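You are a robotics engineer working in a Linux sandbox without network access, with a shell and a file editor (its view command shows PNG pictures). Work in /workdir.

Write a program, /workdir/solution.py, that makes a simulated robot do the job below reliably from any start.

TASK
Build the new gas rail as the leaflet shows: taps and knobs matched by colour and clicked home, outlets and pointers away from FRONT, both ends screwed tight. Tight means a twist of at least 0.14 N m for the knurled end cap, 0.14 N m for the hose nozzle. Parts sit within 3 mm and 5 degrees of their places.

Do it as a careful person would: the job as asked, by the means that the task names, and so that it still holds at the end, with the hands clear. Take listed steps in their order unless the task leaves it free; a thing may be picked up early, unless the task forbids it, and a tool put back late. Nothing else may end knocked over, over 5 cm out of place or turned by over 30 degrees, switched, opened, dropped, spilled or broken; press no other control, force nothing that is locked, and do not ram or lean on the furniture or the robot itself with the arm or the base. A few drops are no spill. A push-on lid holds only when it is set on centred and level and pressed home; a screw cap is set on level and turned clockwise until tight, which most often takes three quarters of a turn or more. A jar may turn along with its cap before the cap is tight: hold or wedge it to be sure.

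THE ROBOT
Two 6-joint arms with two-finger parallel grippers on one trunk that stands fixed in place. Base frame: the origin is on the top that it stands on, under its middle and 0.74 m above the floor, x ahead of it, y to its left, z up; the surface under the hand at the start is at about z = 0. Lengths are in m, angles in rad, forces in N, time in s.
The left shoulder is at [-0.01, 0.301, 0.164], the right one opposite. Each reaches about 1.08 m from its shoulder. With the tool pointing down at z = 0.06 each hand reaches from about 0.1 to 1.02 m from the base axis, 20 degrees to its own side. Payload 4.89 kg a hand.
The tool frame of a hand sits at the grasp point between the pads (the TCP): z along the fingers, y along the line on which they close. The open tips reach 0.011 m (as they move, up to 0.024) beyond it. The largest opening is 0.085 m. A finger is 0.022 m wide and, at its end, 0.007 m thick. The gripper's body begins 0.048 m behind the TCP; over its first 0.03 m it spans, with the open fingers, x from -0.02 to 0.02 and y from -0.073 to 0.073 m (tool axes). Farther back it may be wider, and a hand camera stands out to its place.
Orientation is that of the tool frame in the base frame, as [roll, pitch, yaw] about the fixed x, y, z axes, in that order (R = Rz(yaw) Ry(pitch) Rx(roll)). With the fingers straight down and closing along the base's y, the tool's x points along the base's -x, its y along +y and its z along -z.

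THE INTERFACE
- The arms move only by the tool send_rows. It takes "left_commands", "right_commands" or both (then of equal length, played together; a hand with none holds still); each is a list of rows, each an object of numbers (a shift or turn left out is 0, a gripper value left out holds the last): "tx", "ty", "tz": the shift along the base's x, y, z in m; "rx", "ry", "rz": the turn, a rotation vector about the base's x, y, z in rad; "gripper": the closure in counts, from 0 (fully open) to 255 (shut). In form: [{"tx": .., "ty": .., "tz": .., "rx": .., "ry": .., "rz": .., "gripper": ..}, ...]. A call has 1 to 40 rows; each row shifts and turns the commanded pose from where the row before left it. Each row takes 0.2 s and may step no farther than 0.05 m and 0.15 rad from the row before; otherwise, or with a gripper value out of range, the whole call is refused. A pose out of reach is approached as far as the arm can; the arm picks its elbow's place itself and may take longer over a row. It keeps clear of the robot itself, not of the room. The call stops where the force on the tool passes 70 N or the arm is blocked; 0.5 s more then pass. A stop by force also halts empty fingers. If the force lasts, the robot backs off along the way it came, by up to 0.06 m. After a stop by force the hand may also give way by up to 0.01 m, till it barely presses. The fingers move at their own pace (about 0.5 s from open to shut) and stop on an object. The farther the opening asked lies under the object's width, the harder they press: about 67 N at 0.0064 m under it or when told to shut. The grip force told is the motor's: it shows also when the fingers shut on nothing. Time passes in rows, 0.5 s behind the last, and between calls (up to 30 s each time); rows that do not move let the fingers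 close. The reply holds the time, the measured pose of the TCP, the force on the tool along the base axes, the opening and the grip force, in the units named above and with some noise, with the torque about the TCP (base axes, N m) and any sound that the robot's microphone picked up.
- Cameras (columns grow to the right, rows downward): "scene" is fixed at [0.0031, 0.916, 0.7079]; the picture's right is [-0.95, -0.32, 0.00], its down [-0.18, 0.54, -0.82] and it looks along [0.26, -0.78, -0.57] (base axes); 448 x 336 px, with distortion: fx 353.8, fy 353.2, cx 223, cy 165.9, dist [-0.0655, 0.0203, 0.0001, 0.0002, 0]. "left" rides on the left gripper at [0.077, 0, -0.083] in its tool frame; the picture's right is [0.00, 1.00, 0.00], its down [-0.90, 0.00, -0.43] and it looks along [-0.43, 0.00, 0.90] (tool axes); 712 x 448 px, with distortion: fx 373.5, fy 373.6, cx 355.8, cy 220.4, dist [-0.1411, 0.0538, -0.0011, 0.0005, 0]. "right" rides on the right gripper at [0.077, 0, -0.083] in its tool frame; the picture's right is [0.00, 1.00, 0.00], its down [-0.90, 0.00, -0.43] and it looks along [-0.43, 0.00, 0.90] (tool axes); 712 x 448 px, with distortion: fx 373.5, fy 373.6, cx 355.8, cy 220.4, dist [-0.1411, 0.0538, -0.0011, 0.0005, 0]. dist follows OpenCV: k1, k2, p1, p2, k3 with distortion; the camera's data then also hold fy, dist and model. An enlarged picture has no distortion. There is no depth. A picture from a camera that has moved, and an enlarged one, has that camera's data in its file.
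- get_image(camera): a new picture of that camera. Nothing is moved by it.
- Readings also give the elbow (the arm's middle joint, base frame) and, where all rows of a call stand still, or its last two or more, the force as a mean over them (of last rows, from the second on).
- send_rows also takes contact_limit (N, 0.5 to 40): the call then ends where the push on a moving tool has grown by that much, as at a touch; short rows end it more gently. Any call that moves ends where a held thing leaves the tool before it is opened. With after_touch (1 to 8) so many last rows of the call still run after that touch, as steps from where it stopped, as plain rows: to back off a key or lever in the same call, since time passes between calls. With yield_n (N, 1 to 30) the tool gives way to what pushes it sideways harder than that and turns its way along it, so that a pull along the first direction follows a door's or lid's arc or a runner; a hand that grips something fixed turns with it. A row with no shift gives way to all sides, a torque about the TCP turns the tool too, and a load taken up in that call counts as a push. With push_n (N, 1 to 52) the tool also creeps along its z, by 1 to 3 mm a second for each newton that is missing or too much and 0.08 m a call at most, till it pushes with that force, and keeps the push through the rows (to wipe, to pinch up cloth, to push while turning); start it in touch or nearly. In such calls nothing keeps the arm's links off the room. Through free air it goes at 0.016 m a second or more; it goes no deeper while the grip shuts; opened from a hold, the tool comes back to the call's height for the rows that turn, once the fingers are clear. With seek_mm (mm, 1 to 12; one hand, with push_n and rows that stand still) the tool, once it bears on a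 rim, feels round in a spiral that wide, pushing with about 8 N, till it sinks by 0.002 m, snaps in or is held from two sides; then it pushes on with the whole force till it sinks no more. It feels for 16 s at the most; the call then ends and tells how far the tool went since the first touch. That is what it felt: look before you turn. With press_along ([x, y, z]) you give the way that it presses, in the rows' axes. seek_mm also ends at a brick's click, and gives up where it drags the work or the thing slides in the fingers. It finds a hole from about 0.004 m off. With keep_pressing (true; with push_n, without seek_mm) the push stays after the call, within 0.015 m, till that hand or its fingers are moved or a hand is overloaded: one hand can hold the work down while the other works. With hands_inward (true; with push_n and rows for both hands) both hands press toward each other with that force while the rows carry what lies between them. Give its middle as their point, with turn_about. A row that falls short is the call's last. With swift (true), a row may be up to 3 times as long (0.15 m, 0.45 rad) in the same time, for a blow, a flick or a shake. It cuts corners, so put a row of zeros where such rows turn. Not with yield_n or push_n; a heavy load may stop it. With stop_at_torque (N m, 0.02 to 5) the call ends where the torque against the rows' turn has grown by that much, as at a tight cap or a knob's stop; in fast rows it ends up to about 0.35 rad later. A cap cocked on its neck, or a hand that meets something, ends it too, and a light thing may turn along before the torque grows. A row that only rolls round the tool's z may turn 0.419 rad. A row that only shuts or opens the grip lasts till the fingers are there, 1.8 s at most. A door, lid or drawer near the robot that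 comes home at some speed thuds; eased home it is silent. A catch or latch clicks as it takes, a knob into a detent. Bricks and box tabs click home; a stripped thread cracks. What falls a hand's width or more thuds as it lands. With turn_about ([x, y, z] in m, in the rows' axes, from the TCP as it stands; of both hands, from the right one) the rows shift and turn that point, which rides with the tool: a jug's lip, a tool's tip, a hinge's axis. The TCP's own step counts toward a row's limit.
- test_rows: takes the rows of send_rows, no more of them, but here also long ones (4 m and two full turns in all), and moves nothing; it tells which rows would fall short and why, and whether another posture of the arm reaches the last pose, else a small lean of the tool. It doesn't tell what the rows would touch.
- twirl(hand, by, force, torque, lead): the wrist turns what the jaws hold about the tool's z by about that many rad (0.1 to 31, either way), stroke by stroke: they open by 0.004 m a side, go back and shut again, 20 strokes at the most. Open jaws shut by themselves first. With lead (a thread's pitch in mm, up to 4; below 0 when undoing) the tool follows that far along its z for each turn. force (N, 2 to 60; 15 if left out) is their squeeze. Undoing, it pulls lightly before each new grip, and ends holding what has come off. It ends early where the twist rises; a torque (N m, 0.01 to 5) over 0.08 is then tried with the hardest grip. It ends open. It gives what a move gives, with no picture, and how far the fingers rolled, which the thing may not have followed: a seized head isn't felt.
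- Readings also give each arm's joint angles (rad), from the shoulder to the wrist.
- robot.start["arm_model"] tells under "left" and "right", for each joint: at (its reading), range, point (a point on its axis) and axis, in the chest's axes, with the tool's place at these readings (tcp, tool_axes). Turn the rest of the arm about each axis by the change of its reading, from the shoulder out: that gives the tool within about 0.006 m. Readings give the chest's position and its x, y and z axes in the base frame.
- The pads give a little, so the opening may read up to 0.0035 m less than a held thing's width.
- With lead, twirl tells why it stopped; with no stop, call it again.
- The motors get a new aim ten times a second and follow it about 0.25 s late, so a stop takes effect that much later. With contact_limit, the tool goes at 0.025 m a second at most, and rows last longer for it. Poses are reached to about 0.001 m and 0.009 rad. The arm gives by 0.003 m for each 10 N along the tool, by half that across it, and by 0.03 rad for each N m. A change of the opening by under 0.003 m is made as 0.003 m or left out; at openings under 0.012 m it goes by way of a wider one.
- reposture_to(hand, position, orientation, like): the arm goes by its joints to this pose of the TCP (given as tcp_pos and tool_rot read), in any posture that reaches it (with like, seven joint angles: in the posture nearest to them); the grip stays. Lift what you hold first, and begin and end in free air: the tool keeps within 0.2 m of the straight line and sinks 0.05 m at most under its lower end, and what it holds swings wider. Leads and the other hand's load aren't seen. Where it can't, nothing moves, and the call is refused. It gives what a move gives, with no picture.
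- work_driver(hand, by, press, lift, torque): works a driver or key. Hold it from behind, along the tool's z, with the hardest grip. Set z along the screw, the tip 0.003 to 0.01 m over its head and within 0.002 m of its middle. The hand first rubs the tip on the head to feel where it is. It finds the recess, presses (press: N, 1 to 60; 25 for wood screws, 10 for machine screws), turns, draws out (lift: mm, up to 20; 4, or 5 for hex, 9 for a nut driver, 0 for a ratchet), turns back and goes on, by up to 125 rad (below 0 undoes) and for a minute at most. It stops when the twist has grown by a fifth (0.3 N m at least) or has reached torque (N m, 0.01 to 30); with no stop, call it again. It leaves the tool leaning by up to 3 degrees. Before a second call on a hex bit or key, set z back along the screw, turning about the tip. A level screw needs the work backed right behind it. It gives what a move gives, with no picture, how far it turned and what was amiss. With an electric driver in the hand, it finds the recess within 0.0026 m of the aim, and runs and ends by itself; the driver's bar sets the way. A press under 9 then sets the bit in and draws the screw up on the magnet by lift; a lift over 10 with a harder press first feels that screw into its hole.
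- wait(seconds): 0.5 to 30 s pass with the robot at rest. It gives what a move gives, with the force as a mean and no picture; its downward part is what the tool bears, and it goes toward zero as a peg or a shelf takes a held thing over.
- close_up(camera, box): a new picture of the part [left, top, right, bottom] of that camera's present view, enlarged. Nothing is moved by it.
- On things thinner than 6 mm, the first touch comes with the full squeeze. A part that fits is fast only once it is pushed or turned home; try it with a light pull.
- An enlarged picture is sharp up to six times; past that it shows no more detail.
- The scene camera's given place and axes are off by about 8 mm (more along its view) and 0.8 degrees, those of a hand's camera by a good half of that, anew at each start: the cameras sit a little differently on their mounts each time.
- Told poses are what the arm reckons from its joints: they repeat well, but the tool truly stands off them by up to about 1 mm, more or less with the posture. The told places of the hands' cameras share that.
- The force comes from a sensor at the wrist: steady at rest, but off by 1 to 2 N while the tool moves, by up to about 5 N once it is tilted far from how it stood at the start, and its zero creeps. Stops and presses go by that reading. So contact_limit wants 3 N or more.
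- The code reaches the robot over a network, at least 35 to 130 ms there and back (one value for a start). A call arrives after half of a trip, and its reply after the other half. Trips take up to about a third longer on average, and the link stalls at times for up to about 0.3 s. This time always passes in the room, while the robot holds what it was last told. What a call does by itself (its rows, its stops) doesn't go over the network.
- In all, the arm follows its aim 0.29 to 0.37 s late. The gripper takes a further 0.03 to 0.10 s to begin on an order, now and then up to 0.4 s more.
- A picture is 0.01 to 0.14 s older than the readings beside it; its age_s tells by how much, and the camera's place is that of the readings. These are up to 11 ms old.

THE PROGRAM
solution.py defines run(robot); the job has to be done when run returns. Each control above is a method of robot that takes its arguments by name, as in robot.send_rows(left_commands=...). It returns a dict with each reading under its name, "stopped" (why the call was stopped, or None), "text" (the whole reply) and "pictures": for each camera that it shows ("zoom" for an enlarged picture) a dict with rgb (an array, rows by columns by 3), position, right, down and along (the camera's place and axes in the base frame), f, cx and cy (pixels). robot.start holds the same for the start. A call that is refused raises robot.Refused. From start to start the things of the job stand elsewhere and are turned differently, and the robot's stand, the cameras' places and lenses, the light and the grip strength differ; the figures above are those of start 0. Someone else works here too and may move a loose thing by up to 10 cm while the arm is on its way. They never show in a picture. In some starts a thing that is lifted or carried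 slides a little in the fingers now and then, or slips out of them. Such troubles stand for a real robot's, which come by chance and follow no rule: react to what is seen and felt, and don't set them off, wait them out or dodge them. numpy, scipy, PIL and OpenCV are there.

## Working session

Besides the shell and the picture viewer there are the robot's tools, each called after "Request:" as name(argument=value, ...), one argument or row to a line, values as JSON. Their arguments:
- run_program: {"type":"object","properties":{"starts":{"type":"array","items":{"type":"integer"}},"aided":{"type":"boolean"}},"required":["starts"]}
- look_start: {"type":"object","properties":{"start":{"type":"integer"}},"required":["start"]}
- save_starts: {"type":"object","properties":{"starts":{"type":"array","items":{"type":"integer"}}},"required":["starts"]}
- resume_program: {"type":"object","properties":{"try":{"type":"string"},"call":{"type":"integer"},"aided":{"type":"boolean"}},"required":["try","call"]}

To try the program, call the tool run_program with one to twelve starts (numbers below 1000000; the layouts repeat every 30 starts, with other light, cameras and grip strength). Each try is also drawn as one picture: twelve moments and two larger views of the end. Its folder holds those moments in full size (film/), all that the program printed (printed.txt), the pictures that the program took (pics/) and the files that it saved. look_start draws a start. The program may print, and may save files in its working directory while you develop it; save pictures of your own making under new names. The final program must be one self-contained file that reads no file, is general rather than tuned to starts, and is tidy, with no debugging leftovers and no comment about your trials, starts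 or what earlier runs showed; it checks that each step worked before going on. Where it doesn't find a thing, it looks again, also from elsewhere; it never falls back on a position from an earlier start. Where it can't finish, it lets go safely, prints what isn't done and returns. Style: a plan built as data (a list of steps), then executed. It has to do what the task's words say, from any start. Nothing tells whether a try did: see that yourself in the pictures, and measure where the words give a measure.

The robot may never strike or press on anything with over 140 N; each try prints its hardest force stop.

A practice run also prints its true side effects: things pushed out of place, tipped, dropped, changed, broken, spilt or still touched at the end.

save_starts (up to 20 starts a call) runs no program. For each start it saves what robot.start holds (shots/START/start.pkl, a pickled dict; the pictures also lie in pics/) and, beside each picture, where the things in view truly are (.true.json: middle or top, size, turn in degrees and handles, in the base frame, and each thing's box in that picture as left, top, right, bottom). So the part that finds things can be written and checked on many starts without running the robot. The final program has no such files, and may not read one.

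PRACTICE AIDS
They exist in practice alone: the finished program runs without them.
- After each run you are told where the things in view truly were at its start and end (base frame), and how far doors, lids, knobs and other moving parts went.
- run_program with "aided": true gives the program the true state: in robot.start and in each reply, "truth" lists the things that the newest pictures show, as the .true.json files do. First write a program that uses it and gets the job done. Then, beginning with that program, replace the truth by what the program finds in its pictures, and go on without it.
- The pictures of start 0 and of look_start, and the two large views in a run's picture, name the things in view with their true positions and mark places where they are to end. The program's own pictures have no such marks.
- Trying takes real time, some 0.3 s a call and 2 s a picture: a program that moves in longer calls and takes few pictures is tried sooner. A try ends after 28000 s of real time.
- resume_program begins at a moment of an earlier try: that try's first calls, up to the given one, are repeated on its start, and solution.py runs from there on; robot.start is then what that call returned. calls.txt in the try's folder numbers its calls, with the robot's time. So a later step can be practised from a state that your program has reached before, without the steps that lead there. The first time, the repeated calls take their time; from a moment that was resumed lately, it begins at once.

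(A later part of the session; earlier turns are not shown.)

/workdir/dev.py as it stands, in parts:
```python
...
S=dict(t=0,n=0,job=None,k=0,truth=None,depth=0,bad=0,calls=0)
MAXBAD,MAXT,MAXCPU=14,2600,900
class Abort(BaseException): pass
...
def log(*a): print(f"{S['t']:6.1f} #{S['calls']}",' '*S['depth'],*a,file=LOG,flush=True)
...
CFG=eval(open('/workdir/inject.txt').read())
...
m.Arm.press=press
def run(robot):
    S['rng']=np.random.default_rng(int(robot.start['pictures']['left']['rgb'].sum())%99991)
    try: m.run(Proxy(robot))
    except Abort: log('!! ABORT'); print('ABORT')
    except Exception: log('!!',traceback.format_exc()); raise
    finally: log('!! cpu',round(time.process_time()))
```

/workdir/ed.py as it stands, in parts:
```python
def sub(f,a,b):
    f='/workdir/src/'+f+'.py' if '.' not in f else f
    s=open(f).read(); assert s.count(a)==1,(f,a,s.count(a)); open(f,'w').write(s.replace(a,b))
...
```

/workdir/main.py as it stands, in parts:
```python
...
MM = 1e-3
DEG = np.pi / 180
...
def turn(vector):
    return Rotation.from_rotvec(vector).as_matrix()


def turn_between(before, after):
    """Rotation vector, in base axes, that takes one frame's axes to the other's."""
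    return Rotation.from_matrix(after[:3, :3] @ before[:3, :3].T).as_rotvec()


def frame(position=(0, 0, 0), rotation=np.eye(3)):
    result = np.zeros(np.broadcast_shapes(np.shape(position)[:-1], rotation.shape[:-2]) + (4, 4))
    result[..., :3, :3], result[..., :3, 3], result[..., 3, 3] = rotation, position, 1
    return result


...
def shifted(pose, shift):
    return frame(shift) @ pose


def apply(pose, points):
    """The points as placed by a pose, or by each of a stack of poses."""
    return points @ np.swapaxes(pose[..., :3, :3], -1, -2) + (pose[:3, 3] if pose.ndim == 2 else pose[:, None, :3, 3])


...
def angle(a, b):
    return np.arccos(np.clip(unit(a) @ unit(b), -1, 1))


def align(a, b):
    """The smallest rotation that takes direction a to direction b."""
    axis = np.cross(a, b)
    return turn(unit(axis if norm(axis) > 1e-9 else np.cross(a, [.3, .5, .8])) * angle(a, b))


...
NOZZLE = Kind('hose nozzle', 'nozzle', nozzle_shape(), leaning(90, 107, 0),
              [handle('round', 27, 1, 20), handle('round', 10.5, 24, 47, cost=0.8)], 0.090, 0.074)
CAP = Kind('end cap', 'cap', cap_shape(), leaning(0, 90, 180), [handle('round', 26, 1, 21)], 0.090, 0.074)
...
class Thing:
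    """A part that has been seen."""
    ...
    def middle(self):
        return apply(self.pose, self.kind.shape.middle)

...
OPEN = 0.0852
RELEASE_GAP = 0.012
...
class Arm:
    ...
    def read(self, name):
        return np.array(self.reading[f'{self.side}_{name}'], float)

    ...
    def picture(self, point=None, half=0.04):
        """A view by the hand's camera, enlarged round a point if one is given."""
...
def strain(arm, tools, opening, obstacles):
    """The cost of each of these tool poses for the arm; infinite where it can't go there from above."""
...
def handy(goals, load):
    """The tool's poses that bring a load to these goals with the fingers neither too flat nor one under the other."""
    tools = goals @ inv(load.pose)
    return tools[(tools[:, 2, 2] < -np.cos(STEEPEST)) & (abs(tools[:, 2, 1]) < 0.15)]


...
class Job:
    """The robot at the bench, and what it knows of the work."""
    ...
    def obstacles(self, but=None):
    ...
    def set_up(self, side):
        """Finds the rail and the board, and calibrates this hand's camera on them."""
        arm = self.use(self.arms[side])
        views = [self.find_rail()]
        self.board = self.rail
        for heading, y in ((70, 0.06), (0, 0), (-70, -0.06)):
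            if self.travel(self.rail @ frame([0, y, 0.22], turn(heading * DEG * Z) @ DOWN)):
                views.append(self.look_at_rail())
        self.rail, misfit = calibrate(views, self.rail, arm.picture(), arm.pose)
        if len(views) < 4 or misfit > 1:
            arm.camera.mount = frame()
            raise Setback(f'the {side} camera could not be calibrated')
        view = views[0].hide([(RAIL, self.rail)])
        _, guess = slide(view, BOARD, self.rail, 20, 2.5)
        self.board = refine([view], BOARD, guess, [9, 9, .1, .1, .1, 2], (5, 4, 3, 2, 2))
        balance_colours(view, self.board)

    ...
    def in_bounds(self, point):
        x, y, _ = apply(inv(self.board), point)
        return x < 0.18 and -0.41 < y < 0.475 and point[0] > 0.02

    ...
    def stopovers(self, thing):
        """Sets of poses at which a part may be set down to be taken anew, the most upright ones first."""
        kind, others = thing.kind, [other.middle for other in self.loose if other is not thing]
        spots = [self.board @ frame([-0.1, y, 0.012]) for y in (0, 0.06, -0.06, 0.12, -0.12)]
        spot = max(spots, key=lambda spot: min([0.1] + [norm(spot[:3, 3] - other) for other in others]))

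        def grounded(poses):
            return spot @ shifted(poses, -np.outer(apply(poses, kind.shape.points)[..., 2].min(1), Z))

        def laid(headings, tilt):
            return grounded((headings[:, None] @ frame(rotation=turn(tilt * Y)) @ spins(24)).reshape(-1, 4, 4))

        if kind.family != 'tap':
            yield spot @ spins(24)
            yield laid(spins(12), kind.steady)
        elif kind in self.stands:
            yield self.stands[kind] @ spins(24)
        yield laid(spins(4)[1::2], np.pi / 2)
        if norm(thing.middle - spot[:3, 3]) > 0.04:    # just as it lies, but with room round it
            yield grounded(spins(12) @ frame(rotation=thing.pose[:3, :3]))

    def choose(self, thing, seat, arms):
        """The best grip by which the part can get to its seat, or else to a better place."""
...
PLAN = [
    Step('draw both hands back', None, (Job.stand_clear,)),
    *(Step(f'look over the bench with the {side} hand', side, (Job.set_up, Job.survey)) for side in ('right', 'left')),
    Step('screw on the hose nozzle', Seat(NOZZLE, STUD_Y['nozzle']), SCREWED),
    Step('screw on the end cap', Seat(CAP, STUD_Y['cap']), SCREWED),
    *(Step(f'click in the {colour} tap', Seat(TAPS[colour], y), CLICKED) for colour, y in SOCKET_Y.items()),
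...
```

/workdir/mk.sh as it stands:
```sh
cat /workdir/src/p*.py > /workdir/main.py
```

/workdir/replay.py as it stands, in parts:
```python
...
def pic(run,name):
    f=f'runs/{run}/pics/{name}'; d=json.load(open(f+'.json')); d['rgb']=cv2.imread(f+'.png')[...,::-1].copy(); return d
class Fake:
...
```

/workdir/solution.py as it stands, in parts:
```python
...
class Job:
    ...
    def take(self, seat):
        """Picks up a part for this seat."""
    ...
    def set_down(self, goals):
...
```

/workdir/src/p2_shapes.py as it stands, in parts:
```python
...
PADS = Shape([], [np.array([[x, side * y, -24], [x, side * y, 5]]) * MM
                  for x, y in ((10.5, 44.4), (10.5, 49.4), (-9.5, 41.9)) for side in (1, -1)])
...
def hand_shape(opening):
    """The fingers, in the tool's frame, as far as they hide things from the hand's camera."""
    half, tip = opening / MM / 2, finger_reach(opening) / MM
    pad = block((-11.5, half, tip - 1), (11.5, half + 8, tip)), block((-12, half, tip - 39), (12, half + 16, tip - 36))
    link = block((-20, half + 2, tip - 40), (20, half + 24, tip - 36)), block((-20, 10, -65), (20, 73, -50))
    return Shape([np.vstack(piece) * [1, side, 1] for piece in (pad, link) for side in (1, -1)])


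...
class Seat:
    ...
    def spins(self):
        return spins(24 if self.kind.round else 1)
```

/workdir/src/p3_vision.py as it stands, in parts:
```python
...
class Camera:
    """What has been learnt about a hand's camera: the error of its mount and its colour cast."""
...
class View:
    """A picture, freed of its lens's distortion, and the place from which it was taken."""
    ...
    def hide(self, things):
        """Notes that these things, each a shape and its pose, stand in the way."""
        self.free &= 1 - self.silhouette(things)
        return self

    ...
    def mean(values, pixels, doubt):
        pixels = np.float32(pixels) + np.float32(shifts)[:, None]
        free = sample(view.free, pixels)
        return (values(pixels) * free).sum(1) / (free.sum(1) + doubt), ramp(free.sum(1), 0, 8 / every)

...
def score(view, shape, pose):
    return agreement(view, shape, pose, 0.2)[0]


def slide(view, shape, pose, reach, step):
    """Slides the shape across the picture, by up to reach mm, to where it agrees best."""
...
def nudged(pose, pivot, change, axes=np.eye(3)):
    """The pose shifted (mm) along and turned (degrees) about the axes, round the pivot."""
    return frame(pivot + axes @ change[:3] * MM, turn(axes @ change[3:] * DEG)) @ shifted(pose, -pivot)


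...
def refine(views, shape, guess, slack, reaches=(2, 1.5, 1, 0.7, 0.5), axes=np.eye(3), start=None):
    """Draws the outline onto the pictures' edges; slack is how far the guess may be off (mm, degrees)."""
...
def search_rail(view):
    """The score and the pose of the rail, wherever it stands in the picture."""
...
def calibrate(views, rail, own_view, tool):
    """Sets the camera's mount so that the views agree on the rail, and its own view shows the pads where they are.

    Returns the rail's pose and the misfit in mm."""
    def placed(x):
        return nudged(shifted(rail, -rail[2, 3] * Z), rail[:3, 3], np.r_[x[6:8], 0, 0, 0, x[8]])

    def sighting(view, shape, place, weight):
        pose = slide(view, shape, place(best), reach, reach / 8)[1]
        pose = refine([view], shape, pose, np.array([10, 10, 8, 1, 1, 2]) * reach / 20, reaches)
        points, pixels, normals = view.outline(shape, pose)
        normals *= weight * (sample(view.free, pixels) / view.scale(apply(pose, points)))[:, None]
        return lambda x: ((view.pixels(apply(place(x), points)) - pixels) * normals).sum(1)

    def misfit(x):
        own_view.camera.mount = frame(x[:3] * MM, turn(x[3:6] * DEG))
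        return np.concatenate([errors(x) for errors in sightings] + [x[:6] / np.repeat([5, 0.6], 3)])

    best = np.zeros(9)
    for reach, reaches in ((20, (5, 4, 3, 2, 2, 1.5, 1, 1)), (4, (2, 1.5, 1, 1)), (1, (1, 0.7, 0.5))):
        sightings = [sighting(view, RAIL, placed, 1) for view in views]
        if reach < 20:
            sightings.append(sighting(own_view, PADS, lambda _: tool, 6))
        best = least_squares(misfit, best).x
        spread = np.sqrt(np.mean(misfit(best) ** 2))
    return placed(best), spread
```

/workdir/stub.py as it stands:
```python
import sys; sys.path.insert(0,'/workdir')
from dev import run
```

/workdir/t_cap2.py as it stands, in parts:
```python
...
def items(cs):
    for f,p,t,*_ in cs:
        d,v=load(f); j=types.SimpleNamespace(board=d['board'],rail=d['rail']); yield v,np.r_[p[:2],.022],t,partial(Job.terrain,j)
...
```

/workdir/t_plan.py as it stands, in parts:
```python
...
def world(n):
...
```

View /workdir/v/h.png

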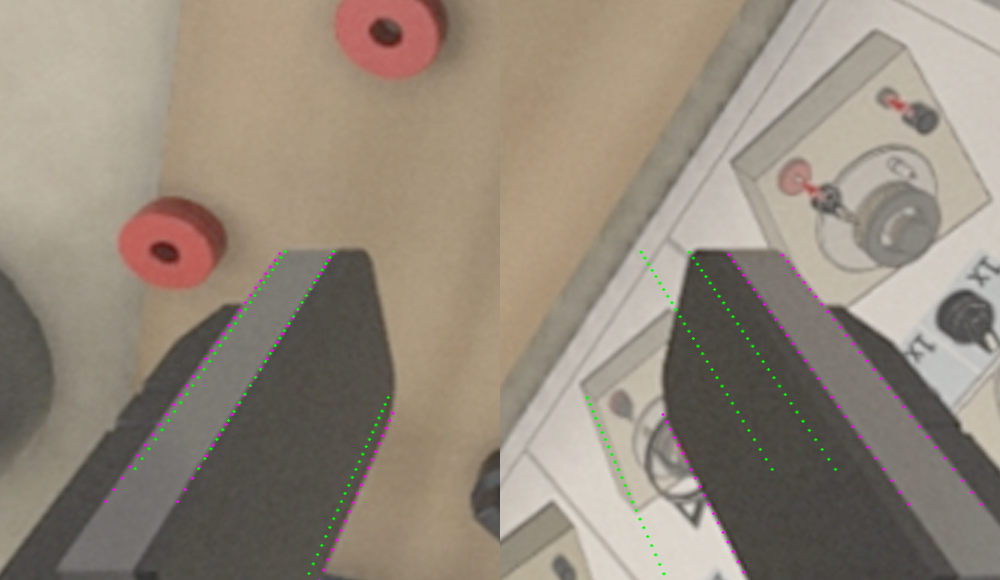

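```bash
cd /workdir; cat > t_c.py <<'E'
from replay import *
import sys,main
job=Job(Fake(21)); arm=job.arms['left']
def load(run,names,arm):
    arm.camera=Camera()
    def view(n):
        v=View(pic(run,n),arm.camera); return v.hide([(hand_shape(OPEN),v.told@inv(arm.eye))])
    views=[view(n) for n in names[:4]]; own=View(pic(run,names[4]),arm.camera)
    return views,own,own.told@inv(arm.eye)
if __name__=='__main__':
    run='027_start21'
    views,own,tool=load(run,['066_left','070_left','073_left','077_left','078_left'],arm)
    rail=search_rail(views[0])[1]
    ls=main.least_squares
    def spy(f,x):
        r=ls(f,x); f(r.x); print(r.x,'pads',score(own,PADS,tool),'rms',np.sqrt(np.mean(r.fun**2))); return r
    main.least_squares=spy
    print(calibrate(views,rail,own,tool)[1])
    print(arm.eye[:3,3], json.load(open(f'runs/{run}/pics/000_left.json')))
E
python t_c.py; ls runs/02[4-7]*/pics/07[0-9]_left.png | wc -l
```

```text
[-6.11 -1.62  7.22 -0.61  0.19  0.5   4.77 -1.21 -0.48] pads 0.44785387270918514 rms 0.9057893474945775
[-4.1   2.2   9.52  0.07 -0.06 -0.11  5.2  -2.21 -0.08] pads 0.7415553297951957 rms 0.4397447911526691
[-3.79  1.77  9.99 -0.01 -0.18 -0.01  5.29 -1.77 -0.23] pads 0.7545576006452613 rms 0.14064972286861693
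0.14064972286861693
[ 0.08  0.   -0.08] {'position': [0.4848, -0.0126, 0.3918], 'right': [-0.0014, 1.0, -0.0004], 'down': [0.9031, 0.0014, 0.4295], 'along': [0.4295, 0.0002, -0.9031], 'f': 373.5, 'cx': 355.8, 'cy': 220.4, 'fy': 373.6, 'dist': [-0.1411, 0.0538, -0.0011, 0.0005, 0], 'model': 'radial', 'age_s': 0.079}
68
```

```bash
cd /workdir; cat > t_c2.py <<'E'
from t_c import *
import os,time
runs=sorted(os.path.basename(r) for r in glob.glob('runs/02[0-7]_*'))
out={}
which=sys.argv[1]; part=int(sys.argv[2])
for run in runs[part::2]:
  for side in('right','left'):
    names=sorted(os.path.basename(f)[:-4] for f in glob.glob(f'runs/{run}/pics/*_{side}.png'))[1:6]
    if len(names)<5: continue
    arm=job.arms[side]
    views,own,tool=load(run,names,arm)
    m,rail=search_rail(views[0])
    if m<.4: continue
    res=[]
    rng=np.random.default_rng(0); t0=time.process_time()
    for k in range(3):
        arm.camera.mount=frame()
        g=nudged(rail,rail[:3,3],np.r_[rng.normal(size=2)*2*(k>0),0,0,0,0])
        t=nudged(tool,tool[:3,3],rng.normal(size=6)*[.05,.05,.05,.03,.03,.03]*(k>0))
        r=calibrate(views,g,own,t)
        res.append(np.r_[arm.camera.mount[:3,3]*1e3,turn_between(np.eye(4),arm.camera.mount)/DEG,r[1],score(own,PADS,t),r[0][:2,3]*1e3])
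    out[run,side]=np.array(res),(time.process_time()-t0)/3
pickle.dump(out,open(f'cal_{which}{part}.pkl','wb'))
E
cat > t_c3.py <<'E'
import pickle,sys,numpy as np
np.set_printoptions(precision=2,suppress=True,linewidth=170)
def get(w):
    o={}; [o.update(pickle.load(open(f'cal_{w}{p}.pkl','rb'))) for p in(0,1)]; return o
o=get(sys.argv[1]); print(len(o),'cpu',np.mean([t for _,t in o.values()]))
S=np.array([r[:,7] for r,_ in o.values()]); print('pads score pct',np.percentile(S,[0,1,3,10,50,100]))
print('misfit pct',np.percentile([r[:,6] for r,_ in o.values()],[50,90,99,100]))
for k,(r,_) in o.items():
    if r[:,7].min()<.6 or np.ptp(r[:,:3],axis=0).max()>.8: print(k,'score',r[:,7],'misfit',r[:,6],'y',r[:,1],'z',r[:,2])
if len(sys.argv)>2:
    b=get(sys.argv[2]); D=np.array([abs(o[k][0][0]-b[k][0][0]) for k in o]); print('diff 50/90/100',*np.percentile(D,[50,90,100],axis=0),sep='\n')
E
(python t_c2.py old 0 & python t_c2.py old 1; wait); python t_c3.py old
```

```text
42 cpu 1.313550540563492
pads score pct [0.48 0.73 0.74 0.75 0.76 0.77]
misfit pct [0.14 0.24 0.31 0.34]
('027_start21', 'left') score [0.75 0.48 0.76] misfit [0.14 0.34 0.13] y [ 1.77 -1.59  1.46] z [ 9.99  7.22 10.45]
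```

```bash
cd /workdir; cat ed.py; cp -r src src_v7; cp main.py fallback_v3.py; python - <<'E'
import re
p='src/p3_vision.py'; s=open(p).read()
old=s[s.index("    def sighting(view, shape, place, weight):"):s.index("        pose = refine([view], shape, pose, np.array([10, 10, 8, 1, 1, 2])")]
new='''    def sighting(view, shape, place, weight):
        guesses = shifted(place(best), np.outer(np.linspace(-reach, reach, 7) * MM, view.pose[:3, 2]))
        _, pose = max((slide(view, shape, guess, reach, reach / 8) for guess in guesses), key=itemgetter(0))
'''
s=s.replace(old,new)
s=s.replace("((20, (5, 4, 3, 2, 2, 1.5, 1, 1)), (4, (2, 1.5, 1, 1)), (1, (1, 0.7, 0.5)))","((20, (5, 4, 3, 2, 2, 1.5, 1, 1)), (7, (2, 1.5, 1, 1)), (1, (1, 0.7, 0.5)))")
open(p,'w').write(s)
E
sh mk.sh; sed -i 's/for k in range(3)/for k in range(5)/; s/-t0)\/3/-t0)\/5/' t_c2.py; (python t_c2.py new 0 & python t_c2.py new 1; wait); python t_c3.py new old
```

```text
def sub(f,a,b):
    f='/workdir/src/'+f+'.py' if '.' not in f else f
    s=open(f).read(); assert s.count(a)==1,(f,a,s.count(a)); open(f,'w').write(s.replace(a,b))
def between(f,a,b,new):
    f='/workdir/src/'+f+'.py' if '.' not in f else f
    s=open(f).read(); assert s.count(a)==1,(a,s.count(a)); i=s.index(a); j=s.index(b,i) if b else len(s); open(f,'w').write(s[:i]+new+s[j:])
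42 cpu 2.5730455653714284
pads score pct [0.73 0.73 0.74 0.75 0.76 0.77]
misfit pct [0.16 0.23 0.29 0.31]
diff 50/90/100
[0.17 0.15 0.18 0.03 0.06 0.06 0.02 0.   0.05 0.08]
[0.34 0.25 0.4  0.06 0.12 0.1  0.06 0.   0.12 0.2 ]
[0.58 1.06 1.91 0.14 0.2  0.21 0.07 0.01 0.19 0.34]
```

```bash
cd /workdir; cat >> t_c3.py <<'E'
    for k in o:
        if abs(o[k][0][0]-b[k][0][0])[:3].max()>.55: print(k); print(o[k][0][:2]); print(b[k][0][:2])
    for w in o,b: print('spread',np.percentile([r[:3].std(0) for r,_ in w.values()],90,axis=0))
E
python t_c3.py new old | tail -32
```

```text
42 cpu 2.5730455653714284
pads score pct [0.73 0.73 0.74 0.75 0.76 0.77]
misfit pct [0.16 0.23 0.29 0.31]
diff 50/90/100
[0.17 0.15 0.18 0.03 0.06 0.06 0.02 0.   0.05 0.08]
[0.34 0.25 0.4  0.06 0.12 0.1  0.06 0.   0.12 0.2 ]
[0.58 1.06 1.91 0.14 0.2  0.21 0.07 0.01 0.19 0.34]
('027_start21', 'left')
[[ -3.21   0.71  11.9   -0.16  -0.38   0.2    0.13   0.77 322.47 -69.35]
 [ -3.14   0.68  11.82  -0.17  -0.42   0.25   0.15   0.77 322.42 -69.41]]
[[ -3.79   1.77   9.99  -0.01  -0.18  -0.01   0.14   0.75 322.58 -69.01]
 [ -4.75  -1.59   7.22  -0.8   -0.39   1.23   0.34   0.48 322.47 -70.15]]
spread [0.15 0.11 0.13 0.03 0.06 0.05 0.03 0.   0.04 0.08]
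spread [0.2  0.13 0.08 0.03 0.07 0.06 0.03 0.   0.07 0.1 ]
```

```bash
cd /workdir; python - <<'E'
from ed import *
sub('p3_vision',"""    for reach, reaches in ((20, (5, 4, 3, 2, 2, 1.5, 1, 1)), (7, (2, 1.5, 1, 1)), (1, (1, 0.7, 0.5))):
""","""    for reach, reaches in (20, (5, 4, 3, 2, 2, 1.5, 1, 1)), (7, (2, 1.5, 1, 1)), *[(2, (1, 0.7, 0.5))] * 3:
""")
E
sh mk.sh; sed -i 's/for k in range(5)/for k in range(3)/; s/-t0)\/5/-t0)\/3/' t_c2.py; (python t_c2.py five 0 & python t_c2.py five 1; wait); python t_c3.py five new; python t_c3.py five old | head -8
```

```text
42 cpu 4.117563785214285
pads score pct [0.73 0.73 0.74 0.75 0.76 0.77]
misfit pct [0.16 0.24 0.29 0.29]
diff 50/90/100
[0.1  0.07 0.11 0.01 0.04 0.04 0.02 0.   0.04 0.08]
[0.33 0.17 0.26 0.05 0.12 0.12 0.05 0.   0.11 0.21]
[0.57 0.26 0.49 0.06 0.18 0.22 0.06 0.01 0.16 0.35]
('025_start95', 'left')
[[ -4.26   1.6    0.07   0.14   0.71  -0.46   0.16   0.76 371.21  29.95]
 [ -3.95   1.52   0.17   0.1    0.6   -0.3    0.23   0.76 371.37  29.73]]
[[ -3.68   1.44   0.12   0.1    0.53  -0.24   0.2    0.75 371.28  29.6 ]
 [ -3.88   1.49   0.13   0.11   0.58  -0.29   0.17   0.75 371.3   29.56]]
spread [0.22 0.09 0.15 0.02 0.08 0.07 0.03 0.   0.06 0.12]
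spread [0.15 0.11 0.13 0.03 0.06 0.05 0.03 0.   0.04 0.08]
42 cpu 4.117563785214285
pads score pct [0.73 0.73 0.74 0.75 0.76 0.77]
misfit pct [0.16 0.24 0.29 0.29]
diff 50/90/100
[0.17 0.1  0.21 0.03 0.06 0.05 0.03 0.   0.05 0.09]
[0.39 0.28 0.45 0.06 0.14 0.13 0.06 0.   0.12 0.21]
[0.63 1.02 1.88 0.15 0.22 0.23 0.11 0.01 0.31 0.34]
('025_start109', 'right')
```

```bash
cd /workdir; python - <<'E'
from ed import *
sub('p3_vision',"""    for reach, reaches in (20, (5, 4, 3, 2, 2, 1.5, 1, 1)), (7, (2, 1.5, 1, 1)), *[(2, (1, 0.7, 0.5))] * 3:
""","""    for reach, reaches in ((20, (5, 4, 3, 2, 2, 1.5, 1, 1)), (7, (2, 1.5, 1, 1)), (1, (1, 0.7, 0.5))):
""")
sub('p6_job',"""        self.rail, misfit = calibrate(views, self.rail, arm.picture(), arm.pose)
        if len(views) < 4 or misfit > 1:
""","""        own_view = arm.picture()
        self.rail, misfit = calibrate(views, self.rail, own_view, arm.pose)
        if len(views) < 4 or misfit > 1 or score(own_view, PADS, arm.pose) < 0.58:
""")
E
sh mk.sh; sed -n 305,626p runs/027_start21/log.txt | grep -v " \. [lr] \|JUNK\| id \|RAIL" | cut -c1-190 | head -70
```

```text
 620.5 #347   == insert end cap
 623.3 #350    !! DROP end cap [302.3 177.9 122.2]
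 627.3 #354  !! Setback: the end cap slipped out of the fingers
 627.3 #354  == recover
 628.3 #355   == scan [ 26.8 246.3]
 631.5 #359    ID end cap 0.51 [275.  168.8  39.4] tilt179 z>-158 x>-62 1 o104 TRUE knurled end  [-2.  -0.8 -0.4] y-29.0 t180 0.7s
 631.5 #366  == put_on end cap
 640.8 #370   FIT examine end cap 0.02 d [ 0.  -0.  -0.2] [ 0.1 -0.3  0.1] o112
 640.8 #370   == study [275.  168.8  39.4] end cap
 650.5 #379    STUDY end cap 0.65 [274.8 167.9  39.7] tilt180 z>-60 x>-62 o113 o114 o115 TRUE knurled end  [-1.8  0.1 -0.7] y-29.0 t180 20.1s
 650.5 #380   GRIP end cap right cost 9.8 lean 40 slant 140 open 42 tool [289.5 178.1  54.9] hold [-3.9 -0.  23.1] [0.64, -0.0, 0.77] stopover 48 15.8s
 688.7 #383   FIT look_again end cap 0.32 d [ 0.1  1.1 -0.1] [0.1 1.1 0.1] o116
 688.7 #384   GRIP end cap right cost 9.0 lean 50 slant 131 open 42 tool [288.2 176.1  57.6] hold [ 4.1 -0.  23.1] [0.76, -0.0, 0.65] stopover 48 9.3s
 703.4 #388   == set_down 
 703.4 #388  !! Setback: the right hand has no clear way
 703.4 #388  == recover
 711.0 #394   == scan [ 11.5 243.7]
 720.0 #399    ID end cap 0.43 [275.  168.9  40.5] tilt173 z>-176 x>-62 1 o117 TRUE knurled end  [-1.  -0.9 -1.5] y-39.0 t180 0.7s
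 720.0 #404  == put_on end cap
 728.2 #408   FIT examine end cap 0.02 d [-0.2  0.2 -2.5] [-0.4 -0.4  0.2] o123
 728.2 #408   == study [275.  168.9  40.5] end cap
 737.9 #417    STUDY end cap 0.64 [276.1 168.3  39.7] tilt180 z>-80 x>-61 o124 o125 o126 TRUE knurled end  [-2.1 -0.3 -0.7] y-39.0 t180 20.1s
 737.9 #418   GRIP end cap right cost 9.9 lean 30 slant 150 open 42 tool [265.4 177.7  56.4] hold [-4.   0.  21.6] [0.5, 0.0, 0.87] stopover 48 18.4s
 771.4 #421   FIT look_again end cap 0.21 d [-2.   0.5  0. ] [ 0.  -0.3  0.4] o127
 771.4 #421   == study [276.1 168.3  39.7] end cap
 780.6 #430    STUDY end cap 0.64 [276.  168.5  39.6] tilt180 z>150 x>-61 o128 o129 o130 TRUE knurled end  [-2.  -0.5 -0.6] y-39.0 t180 18.5s
 780.6 #431   GRIP end cap right cost 10.6 lean 50 slant 130 open 42 tool [290.9 175.5  53.5] hold [ 0.1 -0.  21.6] [0.76, -0.0, 0.65] stopover 48 10.0s
 817.5 #434   FIT look_again end cap 0.20 d [ 1.6  1.6 -0.1] [-0.8  1.1  0.3] o131
 817.5 #434   == study [276.  168.5  39.6] end cap
 831.6 #443    STUDY end cap 0.65 [276.1 168.4  39.4] tilt180 z>-104 x>-63 o132 o133 o134 TRUE knurled end  [-2.1 -0.4 -0.4] y-39.0 t180 19.1s
 831.6 #444   GRIP end cap right cost 7.1 lean 50 slant 130 open 42 tool [264.9 171.6  54.5] hold [ 4.1  0.  18.6] [0.77, 0.0, 0.64] stopover 12 9.2s
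 863.9 #447   FIT look_again end cap 0.25 d [-2.8  0.3 -0.3] [ 0.7 -0.5 -0.5] o135
 863.9 #447   == study [276.1 168.4  39.4] end cap
 873.6 #456    STUDY end cap 0.64 [276.  168.5  39.6] tilt180 z>-79 x>-62 o136 o137 o138 TRUE knurled end  [-2.  -0.5 -0.6] y-39.0 t180 22.4s
 873.6 #457   GRIP end cap right cost 10.5 lean 30 slant 150 open 42 tool [287.1 177.3  56.3] hold [-4.  -0.  21.6] [0.5, -0.0, 0.87] stopover 48 10.8s
 911.9 #460   FIT look_again end cap 0.24 d [-0.4  0.9  0. ] [0.4 1.4 0.7] o139
 911.9 #460   == study [276.  168.5  39.6] end cap
 926.0 #469    STUDY end cap 0.65 [276.1 168.3  39.5] tilt180 z>-136 x>-64 o140 o141 o142 TRUE knurled end  [-2.1 -0.3 -0.5] y-39.0 t180 22.2s
 926.0 #470    oracle right hand would fall short: row 15, 16 (row 15: the arm would meet the robot's body; short by 0.026 m and 0.017 rad; no clear posture reaches the last pose from here; 
 926.0 #471    oracle right hand would fall short: row 27 (row 27: the arm would meet the robot's body; short by 0.088 m and 0.035 rad; no clear posture reaches the last pose from here; it d
 926.0 #472   GRIP end cap right cost 7.6 lean 50 slant 130 open 42 tool [264.7 170.1  54.6] hold [ 4.1  0.  18.6] [0.77, 0.0, 0.64] stopover 12 11.1s
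 964.0 #476   == set_down 
 972.9 #480    FIT check_load end cap 0.67 d [ 0.3 -0.8  1.5] [-0.  -1.6  0. ] o143 0.5s
 984.0 #489   == study [221.8 -65.7  22.6] end cap
 995.5 #499    STUDY end cap 0.61 [220.7 -66.   23.4] tilt178 z>153 x>-62 o144 o145 o146 TRUE knurled end  [-1.7  0.  -0.4] y-9.0 t180 21.9s
 995.5 #499  !! Setback: there is no way to take the end cap
 995.5 #499  == recover
 995.5 #499   == scan [-70.   -0.6]
1028.1 #509  == put_on end cap
1040.0 #513   FIT examine end cap 0.01 d [ 0. -0.  0.] [ 0.2 -0.4  0. ] o154
1040.0 #513   == study [220.7 -66.   23.4] end cap
1048.4 #522    STUDY end cap 0.60 [220.6 -66.1  22.9] tilt177 z>176 x>-63 o155 o156 o157 TRUE knurled end  [-1.6  0.1  0.1] y-9.0 t180 20.6s
1048.4 #523   GRIP end cap right cost 7.2 lean 60 slant 118 open 42 tool [205.6 -69.3  36.4] hold [-4.1 -0.  20. ] [-0.89, -0.0, 0.46] stopover 48 17.7s
1096.3 #528   FIT look_again end cap 0.67 d [-2.   0.4 -0. ] [-0.  -1.2  0.2] o158
1096.3 #528  !! Setback: there is no way to take the end cap
1096.3 #528  == recover
1096.3 #528   == scan [-65.2  -4.5]
1123.1 #541  == put_on end cap
1135.4 #545   FIT examine end cap 0.01 d [ 0.  -0.1  0.1] [ 0.2 -0.5  0.1] o167
1135.4 #545   == study [218.7 -65.8  22.9] end cap
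1143.7 #554    STUDY end cap 0.59 [221.2 -66.1  23.6] tilt179 z>60 x>-62 o168 o169 o170 TRUE knurled end  [-2.2  0.1 -0.6] y-9.0 t180 19.8s
1143.7 #554   == scan [-70. -70.]
1166.1 #558    ID end cap 0.41 [220.9 -64.5  24.8] tilt172 z>119 x>-59 1 o171 TRUE knurled end  [-1.9 -1.5 -1.8] y-9.0 t180 0.6s
1166.1 #564   == study [220.3 -63.1  22. ] end cap
1182.2 #573    STUDY end cap 0.61 [220.5 -66.3  23.1] tilt178 z>175 x>-63 o178 o179 o180 TRUE knurled end  [-1.5  0.3 -0.1] y-9.0 t180 19.2s
1182.2 #573   == study [ 493.5 -241.4   22. ] end cap
1209.3 #582   == scan [-70. 100.]
1242.9 #586    ID end cap 0.48 [220.8 -65.5  23.2] tilt179 z>-100 x>-62 1 o187 TRUE knurled end  [-1.8 -0.5 -0.2] y-9.0 t180 0.6s
1242.9 #591    ID white tap 0.05 [392.2 161.8  40. ] tilt0 z>-103 x>105 5 o192 TRUE small gas ta [-0.2 26.2  7. ] y0.0 t0 1.8s
1242.9 #592   == study [ 15.2 -28.4  11.1] end cap
```

```bash
cd /workdir; grep -o "end cap [^t]*t[0-9]*" layouts.txt | sed 's/.* t//' | sort | uniq -c; cat > t_up.py <<'E'
from t_plan import *
import main
def chain(n,xy,z=0.012,verbose=False):
    job,M=world(n)
    job.loose=[t for t in job.loose if t.kind not in(CAP,NOZZLE)]; job.filled=[PLAN[3].subject]
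    seat=PLAN[4].subject
    th=Thing(CAP,job.board@frame([*xy,z+.0222],turn(np.pi*Y))); out=[]
    if any(norm(t.middle[:2]-th.middle[:2])<.035 for t in job.loose): return None
    for k in range(5):
        job.loose.append(th); t0=time.process_time()
        try: g=job.choose(th,seat,job.arms.values())
        except Setback as e: return out+['FAIL']
        job.loose.remove(th); arm=g.arm
        s=f'{arm.side[0]} c{g.cost:.1f} l{angle(g.tool[:3,2],-Z)/DEG:.0f} {time.process_time()-t0:.0f}s'
        if g.stopover is None: return out+[s+' seat']
        tools=handy(g.stopover,g.load); c=strain(arm,tools,g.width+RELEASE_GAP,job.obstacles())
        pose=tools[c.argmin()]@g.load.pose; tilt=angle(pose[:3,2],Z)/DEG
        out.append(s+f' ->t{tilt:.0f} ({(c<np.inf).sum()})')
        if tilt<60: pose=frame([*pose[:2,3],.012])
        th=Thing(CAP,pose)
    return out+['LOOP']
if __name__=='__main__':
  for n in map(int,sys.argv[1:]):
    for xy in (-.1,0),(.08,0),(-.1,.12),(.09,-.15),(-.08,-.22),(0,.33):
        print(n,xy,chain(n,xy),flush=True)
E
python t_up.py 21 > v/a.txt & python t_up.py 19 >v/b.txt; wait; cat v/a.txt v/b.txt
```

```text
     28 0
      2 87
21 (-0.1, 0) ['l c10.0 l30 18s ->t90 (1)', 'l c2.4 l30 0s seat']
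21 (0.08, 0) None
21 (-0.1, 0.12) ['r c8.7 l60 17s ->t90 (2)', 'l c3.0 l30 0s seat']
21 (0.09, -0.15) ['r c7.4 l60 19s ->t180 (2)', 'r c10.1 l30 18s ->t90 (1)', 'l c3.0 l30 0s seat']
21 (-0.08, -0.22) ['r c9.9 l40 18s ->t90 (1)', 'l c3.0 l30 0s seat']
21 (0, 0.33) ['l c7.3 l50 18s ->t180 (2)', 'l c10.0 l30 17s ->t90 (1)', 'l c2.4 l30 0s seat']
19 (-0.1, 0) ['l c10.3 l30 18s ->t90 (1)', 'r c3.1 l30 0s seat']
19 (0.08, 0) ['l c9.9 l30 18s ->t90 (1)', 'r c3.1 l30 0s seat']
19 (-0.1, 0.12) ['l c8.1 l60 17s ->t90 (1)', 'r c3.1 l30 0s seat']
19 (0.09, -0.15) None
19 (-0.08, -0.22) ['l c8.5 l60 18s ->t90 (1)', 'r c3.1 l30 0s seat']
19 (0, 0.33) ['l c6.9 l60 19s ->t180 (2)', 'l c10.3 l30 18s ->t90 (1)', 'r c3.1 l30 0s seat']
```

```bash
cd /workdir; python - <<'E'
from ed import *
sub('p6_job',"""        x, y, _ = apply(inv(self.board), point)
        return x < 0.18 and""","""        x, y, z = apply(inv(self.board), point)
        return x < 0.165 + 0.6 * z and""")
sub('p6_job',"""        yield laid(spins(4)[1::2], np.pi / 2)
""","""        yield laid(spins(12), 105 * DEG) if kind is CAP else laid(spins(4)[1::2], np.pi / 2)    # onto its side
""")
sub('t_up.py',"""        if tilt<60: pose=frame([*pose[:2,3],.012])
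""","""        if tilt<60: pose=frame([*pose[:2,3],.012])
        elif tilt<120:
            mid=apply(pose,CAP.shape.middle); R=align(pose[:3,2],pose[:3,2]*[1,1,0])@pose[:3,:3]; pose=frame([*mid[:2],.025]-R@CAP.shape.middle,R)
""")
E
sh mk.sh; python t_up.py 21 0 > v/a.txt & python t_up.py 19 24 >v/b.txt; wait; cat v/a.txt v/b.txt
```

```text
21 (-0.1, 0) ['l c6.9 l60 15s ->t105 (11)', 'l c4.0 l30 0s seat']
21 (0.08, 0) None
21 (-0.1, 0.12) ['l c6.9 l60 14s ->t105 (11)', 'l c4.0 l30 0s seat']
21 (0.09, -0.15) ['r c7.4 l60 17s ->t105 (12)', 'r c2.8 l30 0s seat']
21 (-0.08, -0.22) ['l c7.3 l50 12s ->t105 (10)', 'l c3.7 l30 0s seat']
21 (0, 0.33) ['l c7.3 l50 12s ->t105 (10)', 'l c3.7 l30 1s seat']
0 (-0.1, 0) ['l c6.9 l60 16s ->t105 (11)', 'l c3.5 l30 0s seat']
0 (0.08, 0) ['l c6.9 l60 17s ->t105 (11)', 'l c3.5 l30 0s seat']
0 (-0.1, 0.12) ['l c6.9 l60 12s ->t105 (11)', 'l c3.5 l30 0s seat']
0 (0.09, -0.15) ['l c7.5 l60 12s ->t105 (11)', 'l c3.5 l30 0s seat']
0 (-0.08, -0.22) ['l c6.9 l50 11s ->t105 (11)', 'l c2.5 l30 0s seat']
0 (0, 0.33) ['l c6.9 l60 14s ->t105 (11)', 'l c3.5 l30 0s seat']
19 (-0.1, 0) ['l c6.9 l60 15s ->t105 (10)', 'r c3.1 l30 0s seat']
19 (0.08, 0) ['l c6.9 l60 16s ->t105 (10)', 'r c3.1 l30 0s seat']
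19 (-0.1, 0.12) ['l c6.9 l60 16s ->t105 (10)', 'r c3.1 l30 0s seat']
19 (0.09, -0.15) None
19 (-0.08, -0.22) ['l c6.9 l60 16s ->t105 (10)', 'r c3.1 l30 0s seat']
19 (0, 0.33) ['l c6.9 l60 19s ->t105 (10)', 'r c3.1 l30 0s seat']
24 (-0.1, 0) ['l c6.9 l60 16s ->t105 (11)', 'r c3.0 l30 0s seat']
24 (0.08, 0) ['l c6.9 l60 17s ->t105 (11)', 'r c3.0 l30 0s seat']
24 (-0.1, 0.12) ['l c6.9 l60 16s ->t105 (11)', 'r c3.0 l30 0s seat']
24 (0.09, -0.15) ['l c6.9 l60 12s ->t105 (11)', 'r c3.0 l30 0s seat']
24 (-0.08, -0.22) None
24 (0, 0.33) ['l c6.9 l60 15s ->t105 (11)', 'r c3.0 l30 0s seat']
```

```bash
cd /workdir; python - <<'E'
from ed import *
sub('dev.py',"def run(robot):\n","""_put=m.Job.put_on
def put(job,seat):
    if seat.kind is m.CAP and not S.get('flipped') and S['rng'].random()<CFG.get('flip',0):
        S['flipped']=1; job.seat=seat; job.retrying=False; keep=m.Job.stopovers
        class NoSeat(m.Seat):
            spins=np.zeros((0,4,4))
        spots=[job.board@m.frame([x,y,.012]) for x in(-.1,.1) for y in(-.2,-.1,0,.1)]
        spots=[s for s in spots if all(np.linalg.norm(t.middle-s[:3,3])>.06 for t in job.loose)]
        spot=spots[S['rng'].integers(len(spots))]
        for place,tilt in((job.board@m.frame([-.1,0,.012]),90),(spot,165)):
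            P_=(m.spins(12)[:,None]@m.frame(rotation=m.turn(tilt*m.DEG*m.Y))@m.spins(24)).reshape(-1,4,4)
            goals=place@m.shifted(P_,-np.outer(m.apply(P_,m.CAP.shape.points)[...,2].min(1),m.Z))
            m.Job.stopovers=lambda j,t:[goals]
            try: job.take(NoSeat(seat.kind,seat.y)); job.set_down(goals)
            finally: m.Job.stopovers=keep
        log('!! FLIPPED'); job.seat=None
    S['flipped']=S.get('flipped') or seat.kind is m.CAP
    return _put(job,seat)
put.__name__='put_on'; m.Job.put_on=put
for st in m.PLAN: st.actions=tuple(getattr(m.Job,a.__name__) for a in st.actions)
def run(robot):
""")
sub('dev.py',"14,2600,900","14,3500,1500")
E
echo "dict(most=2,nozzle=0,cap=0,tap=0,switch=.15,knob=.25,press=0,far=.95,flip=1)" > inject.txt; cp stub.py solution.py
```

```text
(no output)
```

Request:
run_program(
  starts=[21,46,24,27],
  aided=true,
)

```text
start 21: the program ran to its end; ended at 749 s after 555 calls; force stops 0; side effects: none; picture: runs/028_start21/film.png
truly, at the start (base frame, m): ignition switch middle [0.415, -0.046, 0.018], turned -50.0 degrees; ignition switch middle [0.229, -0.218, 0.018], turned 11.0 degrees; ignition switch middle [0.177, -0.32, 0.018], turned 96.0 degrees; small gas tap middle [0.392, 0.188, 0.047], turned 0.0 degrees; small control knob middle [0.404, -0.385, 0.025], turned -98.0 degrees; medium gas tap middle [0.312, 0.188, 0.047], turned 0.0 degrees; medium control knob middle [0.312, -0.39, 0.025], turned -125.0 degrees; large gas tap middle [0.232, 0.188, 0.047], turned 0.0 degrees; large control knob middle [0.232, -0.39, 0.025], turned -80.0 degrees; knurled end cap middle [0.221, 0.312, 0.023], turned -107.0 degrees; hose nozzle middle [0.442, 0.216, 0.026], turned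 -33.0 degrees; gas rail leaflet middle [0.591, 0.165, 0.133], turned -90.0 degrees; orange t-shirt middle [0.318, -0.578, 0.036], its own corners (two of the hem, then the upper outer ends) [[0.323, -0.657, 0.005], [0.314, -0.585, 0.005], [0.416, -0.529, 0.005], [0.241, -0.633, 0.005]], the middle of its top edge [0.341, -0.494, 0.009], 21% lying open; new gas manifold middle [0.322, -0.07, 0.051], turned -90.0 degrees; washing basket middle [0.327, -0.581, 0.04], turned 0.0 degrees; wok hob leaflet middle [0.591, -0.305, 0.133], turned -90.0 degrees
truly, at the end (base frame, m): ignition switch middle [0.324, -0.07, 0.114], turned -65.0 degrees; ignition switch middle [0.323, 0.005, 0.114], turned 71.0 degrees; ignition switch middle [0.323, -0.145, 0.114], turned 108.0 degrees; small gas tap middle [0.331, 0.005, 0.103], turned -90.0 degrees; small control knob middle [0.323, 0.005, 0.135], turned -90.0 degrees; medium gas tap middle [0.331, -0.07, 0.103], turned -90.0 degrees; medium control knob middle [0.323, -0.07, 0.135], turned -90.0 degrees; large gas tap middle [0.331, -0.145, 0.103], turned -90.0 degrees; large control knob middle [0.323, -0.145, 0.135], turned -90.0 degrees; knurled end cap middle [0.323, 0.07, 0.085], turned -120.0 degrees; hose nozzle middle [0.323, -0.21, 0.099], turned -143.0 degrees
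truly, parts that move: brown carton right wall turns from 90 (shut) to 0 (open) degrees: 2 at the start, 2 to 2 on the way, 2 at the end
251 Setback: there is no way to take the end cap
749 The gas rail is built.

start 46: the program ran to its end; ended at 815 s after 569 calls; force stops 0; side effects: none; picture: runs/028_start46/film.png
truly, at the start (base frame, m): ignition switch middle [0.511, 0.091, 0.018], turned 60.0 degrees; ignition switch middle [0.361, -0.223, 0.018], turned -179.0 degrees; ignition switch middle [0.251, -0.161, 0.018], turned -179.0 degrees; small gas tap middle [0.442, 0.288, 0.047], turned 0.0 degrees; small control knob middle [0.439, -0.309, 0.025], turned 55.0 degrees; medium gas tap middle [0.362, 0.288, 0.047], turned 0.0 degrees; medium control knob middle [0.371, -0.308, 0.025], turned -146.0 degrees; large gas tap middle [0.282, 0.288, 0.047], turned 0.0 degrees; large control knob middle [0.282, -0.29, 0.025], turned -80.0 degrees; knurled end cap middle [0.498, 0.195, 0.023], turned -67.0 degrees; hose nozzle middle [0.368, 0.394, 0.026], turned -144.0 degrees; orange t-shirt middle [0.368, -0.478, 0.036], its own corners (two of the hem, then the upper outer ends) [[0.372, -0.557, 0.005], [0.364, -0.485, 0.005], [0.466, -0.429, 0.005], [0.291, -0.533, 0.005]], the middle of its top edge [0.391, -0.394, 0.009], 21% lying open; washing basket middle [0.377, -0.481, 0.04], turned 0.0 degrees; wok hob leaflet middle [0.641, -0.205, 0.133], turned -90.0 degrees; gas rail leaflet middle [0.649, 0.293, 0.133], turned -90.0 degrees; new gas manifold middle [0.372, 0.03, 0.051], turned -90.0 degrees
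truly, at the end (base frame, m): ignition switch middle [0.372, -0.045, 0.114], turned -129.0 degrees; ignition switch middle [0.371, 0.105, 0.114], turned 175.0 degrees; ignition switch middle [0.372, 0.03, 0.114], turned -147.0 degrees; small gas tap middle [0.379, 0.105, 0.103], turned -90.0 degrees; small control knob middle [0.371, 0.105, 0.135], turned -90.0 degrees; medium gas tap middle [0.38, 0.03, 0.103], turned -90.0 degrees; medium control knob middle [0.372, 0.03, 0.135], turned -89.0 degrees; large gas tap middle [0.38, -0.045, 0.103], turned -90.0 degrees; large control knob middle [0.372, -0.045, 0.135], turned -90.0 degrees; knurled end cap middle [0.371, 0.17, 0.085], turned -66.0 degrees; hose nozzle middle [0.372, -0.11, 0.099], turned -25.0 degrees
250 Setback: there is no way to take the end cap
618 Setback: the ignition switch slipped out of the fingers
815 The gas rail is built.

start 24: the program ran to its end; ended at 882 s after 625 calls; force stops 0; side effects: none; picture: runs/028_start24/film.png
truly, at the start (base frame, m): ignition switch middle [0.497, 0.082, 0.018], turned -167.0 degrees; ignition switch middle [0.321, -0.072, 0.018], turned 48.0 degrees; small gas tap middle [0.442, 0.388, 0.047], turned 0.0 degrees; small control knob middle [0.446, -0.203, 0.025], turned 74.0 degrees; medium gas tap middle [0.362, 0.388, 0.047], turned 0.0 degrees; medium control knob middle [0.362, -0.19, 0.025], turned -125.0 degrees; large gas tap middle [0.282, 0.388, 0.047], turned 0.0 degrees; large control knob middle [0.282, -0.19, 0.025], turned -80.0 degrees; knurled end cap middle [0.508, 0.311, 0.023], turned 129.0 degrees; hose nozzle middle [0.459, 0.284, 0.026], turned 10.0 degrees; gas rail leaflet middle [0.641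, 0.365, 0.133], turned -90.0 degrees; wok hob leaflet middle [0.641, -0.105, 0.133], turned -90.0 degrees; new gas manifold middle [0.372, 0.13, 0.051], turned -90.0 degrees; orange t-shirt middle [0.368, -0.378, 0.036], its own corners (two of the hem, then the upper outer ends) [[0.372, -0.457, 0.005], [0.364, -0.385, 0.005], [0.466, -0.329, 0.005], [0.291, -0.433, 0.005]], the middle of its top edge [0.391, -0.294, 0.009], 21% lying open; gas rail work board middle [0.372, 0.13, 0.014], turned -90.0 degrees; washing basket middle [0.377, -0.381, 0.04], turned 0.0 degrees
truly, at the end (base frame, m): ignition switch middle [0.372, 0.055, 0.114], turned -166.0 degrees; ignition switch middle [0.372, 0.205, 0.114], turned 62.0 degrees; ignition switch middle [0.372, 0.13, 0.114], turned 31.0 degrees; small gas tap middle [0.38, 0.205, 0.103], turned -90.0 degrees; small control knob middle [0.372, 0.205, 0.135], turned -90.0 degrees; medium gas tap middle [0.38, 0.13, 0.103], turned -90.0 degrees; medium control knob middle [0.372, 0.13, 0.135], turned -90.0 degrees; large gas tap middle [0.38, 0.055, 0.103], turned -90.0 degrees; large control knob middle [0.372, 0.055, 0.135], turned -90.0 degrees; knurled end cap middle [0.372, 0.27, 0.085], turned 134.0 degrees; hose nozzle middle [0.372, -0.01, 0.099], turned 169.0 degrees
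237 Setback: there is no way to take the end cap
587 Setback: the ignition switch slipped out of the fingers
693 Setback: the blue knob slipped out of the fingers
882 The gas rail is built.

start 27: the program ran to its end; ended at 808 s after 569 calls; force stops 0; side effects: none; picture: runs/028_start27/film.png
truly, at the start (base frame, m): ignition switch middle [0.332, -0.33, 0.018], turned -88.0 degrees; ignition switch middle [0.205, -0.113, 0.018], turned -162.0 degrees; ignition switch middle [0.23, -0.178, 0.018], turned 32.0 degrees; small gas tap middle [0.392, 0.288, 0.047], turned 0.0 degrees; small control knob middle [0.382, -0.282, 0.025], turned 74.0 degrees; medium gas tap middle [0.312, 0.288, 0.047], turned 0.0 degrees; medium control knob middle [0.3, -0.28, 0.025], turned 173.0 degrees; large control knob middle [0.232, -0.29, 0.025], turned -80.0 degrees; knurled end cap middle [0.319, 0.414, 0.023], turned 99.0 degrees; hose nozzle middle [0.406, 0.172, 0.026], turned -77.0 degrees; orange t-shirt middle [0.318, -0.478, 0.036], its own corners (two of the hem, then the upper outer ends) [[0.322, -0.557, 0.005], [0.314, -0.485, 0.005], [0.416, -0.429, 0.005], [0.241, -0.533, 0.005]], the middle of its top edge [0.341, -0.394, 0.009], 21% lying open; washing basket middle [0.327, -0.481, 0.04], turned 0.0 degrees; gas rail leaflet middle [0.593, 0.274, 0.133], turned -89.0 degrees; checked tea towel middle [0.355, 0.57, 0.021], its own corners [[0.211, 0.57, 0.001], [0.367, 0.506, 0.001], [0.453, 0.635, 0.001], [0.317, 0.613, 0.004]], 22% lying open; wok hob leaflet middle [0.591, -0.205, 0.133], turned -90.0 degrees
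truly, at the end (base frame, m): ignition switch middle [0.322, 0.105, 0.114], turned -29.0 degrees; ignition switch middle [0.321, 0.031, 0.114], turned -132.0 degrees; ignition switch middle [0.322, -0.045, 0.114], turned 44.0 degrees; small gas tap middle [0.33, 0.105, 0.103], turned -90.0 degrees; small control knob middle [0.322, 0.105, 0.135], turned -90.0 degrees; medium gas tap middle [0.33, 0.03, 0.103], turned -90.0 degrees; medium control knob middle [0.322, 0.03, 0.135], turned -90.0 degrees; large gas tap middle [0.33, -0.045, 0.103], turned -90.0 degrees; large control knob middle [0.322, -0.045, 0.135], turned -90.0 degrees; knurled end cap middle [0.321, 0.17, 0.085], turned 42.0 degrees; hose nozzle middle [0.322, -0.11, 0.099], turned 101.0 degrees
236 Setback: there is no way to take the end cap
679 Setback: the green knob slipped out of the fingers
807 The gas rail is built.
```

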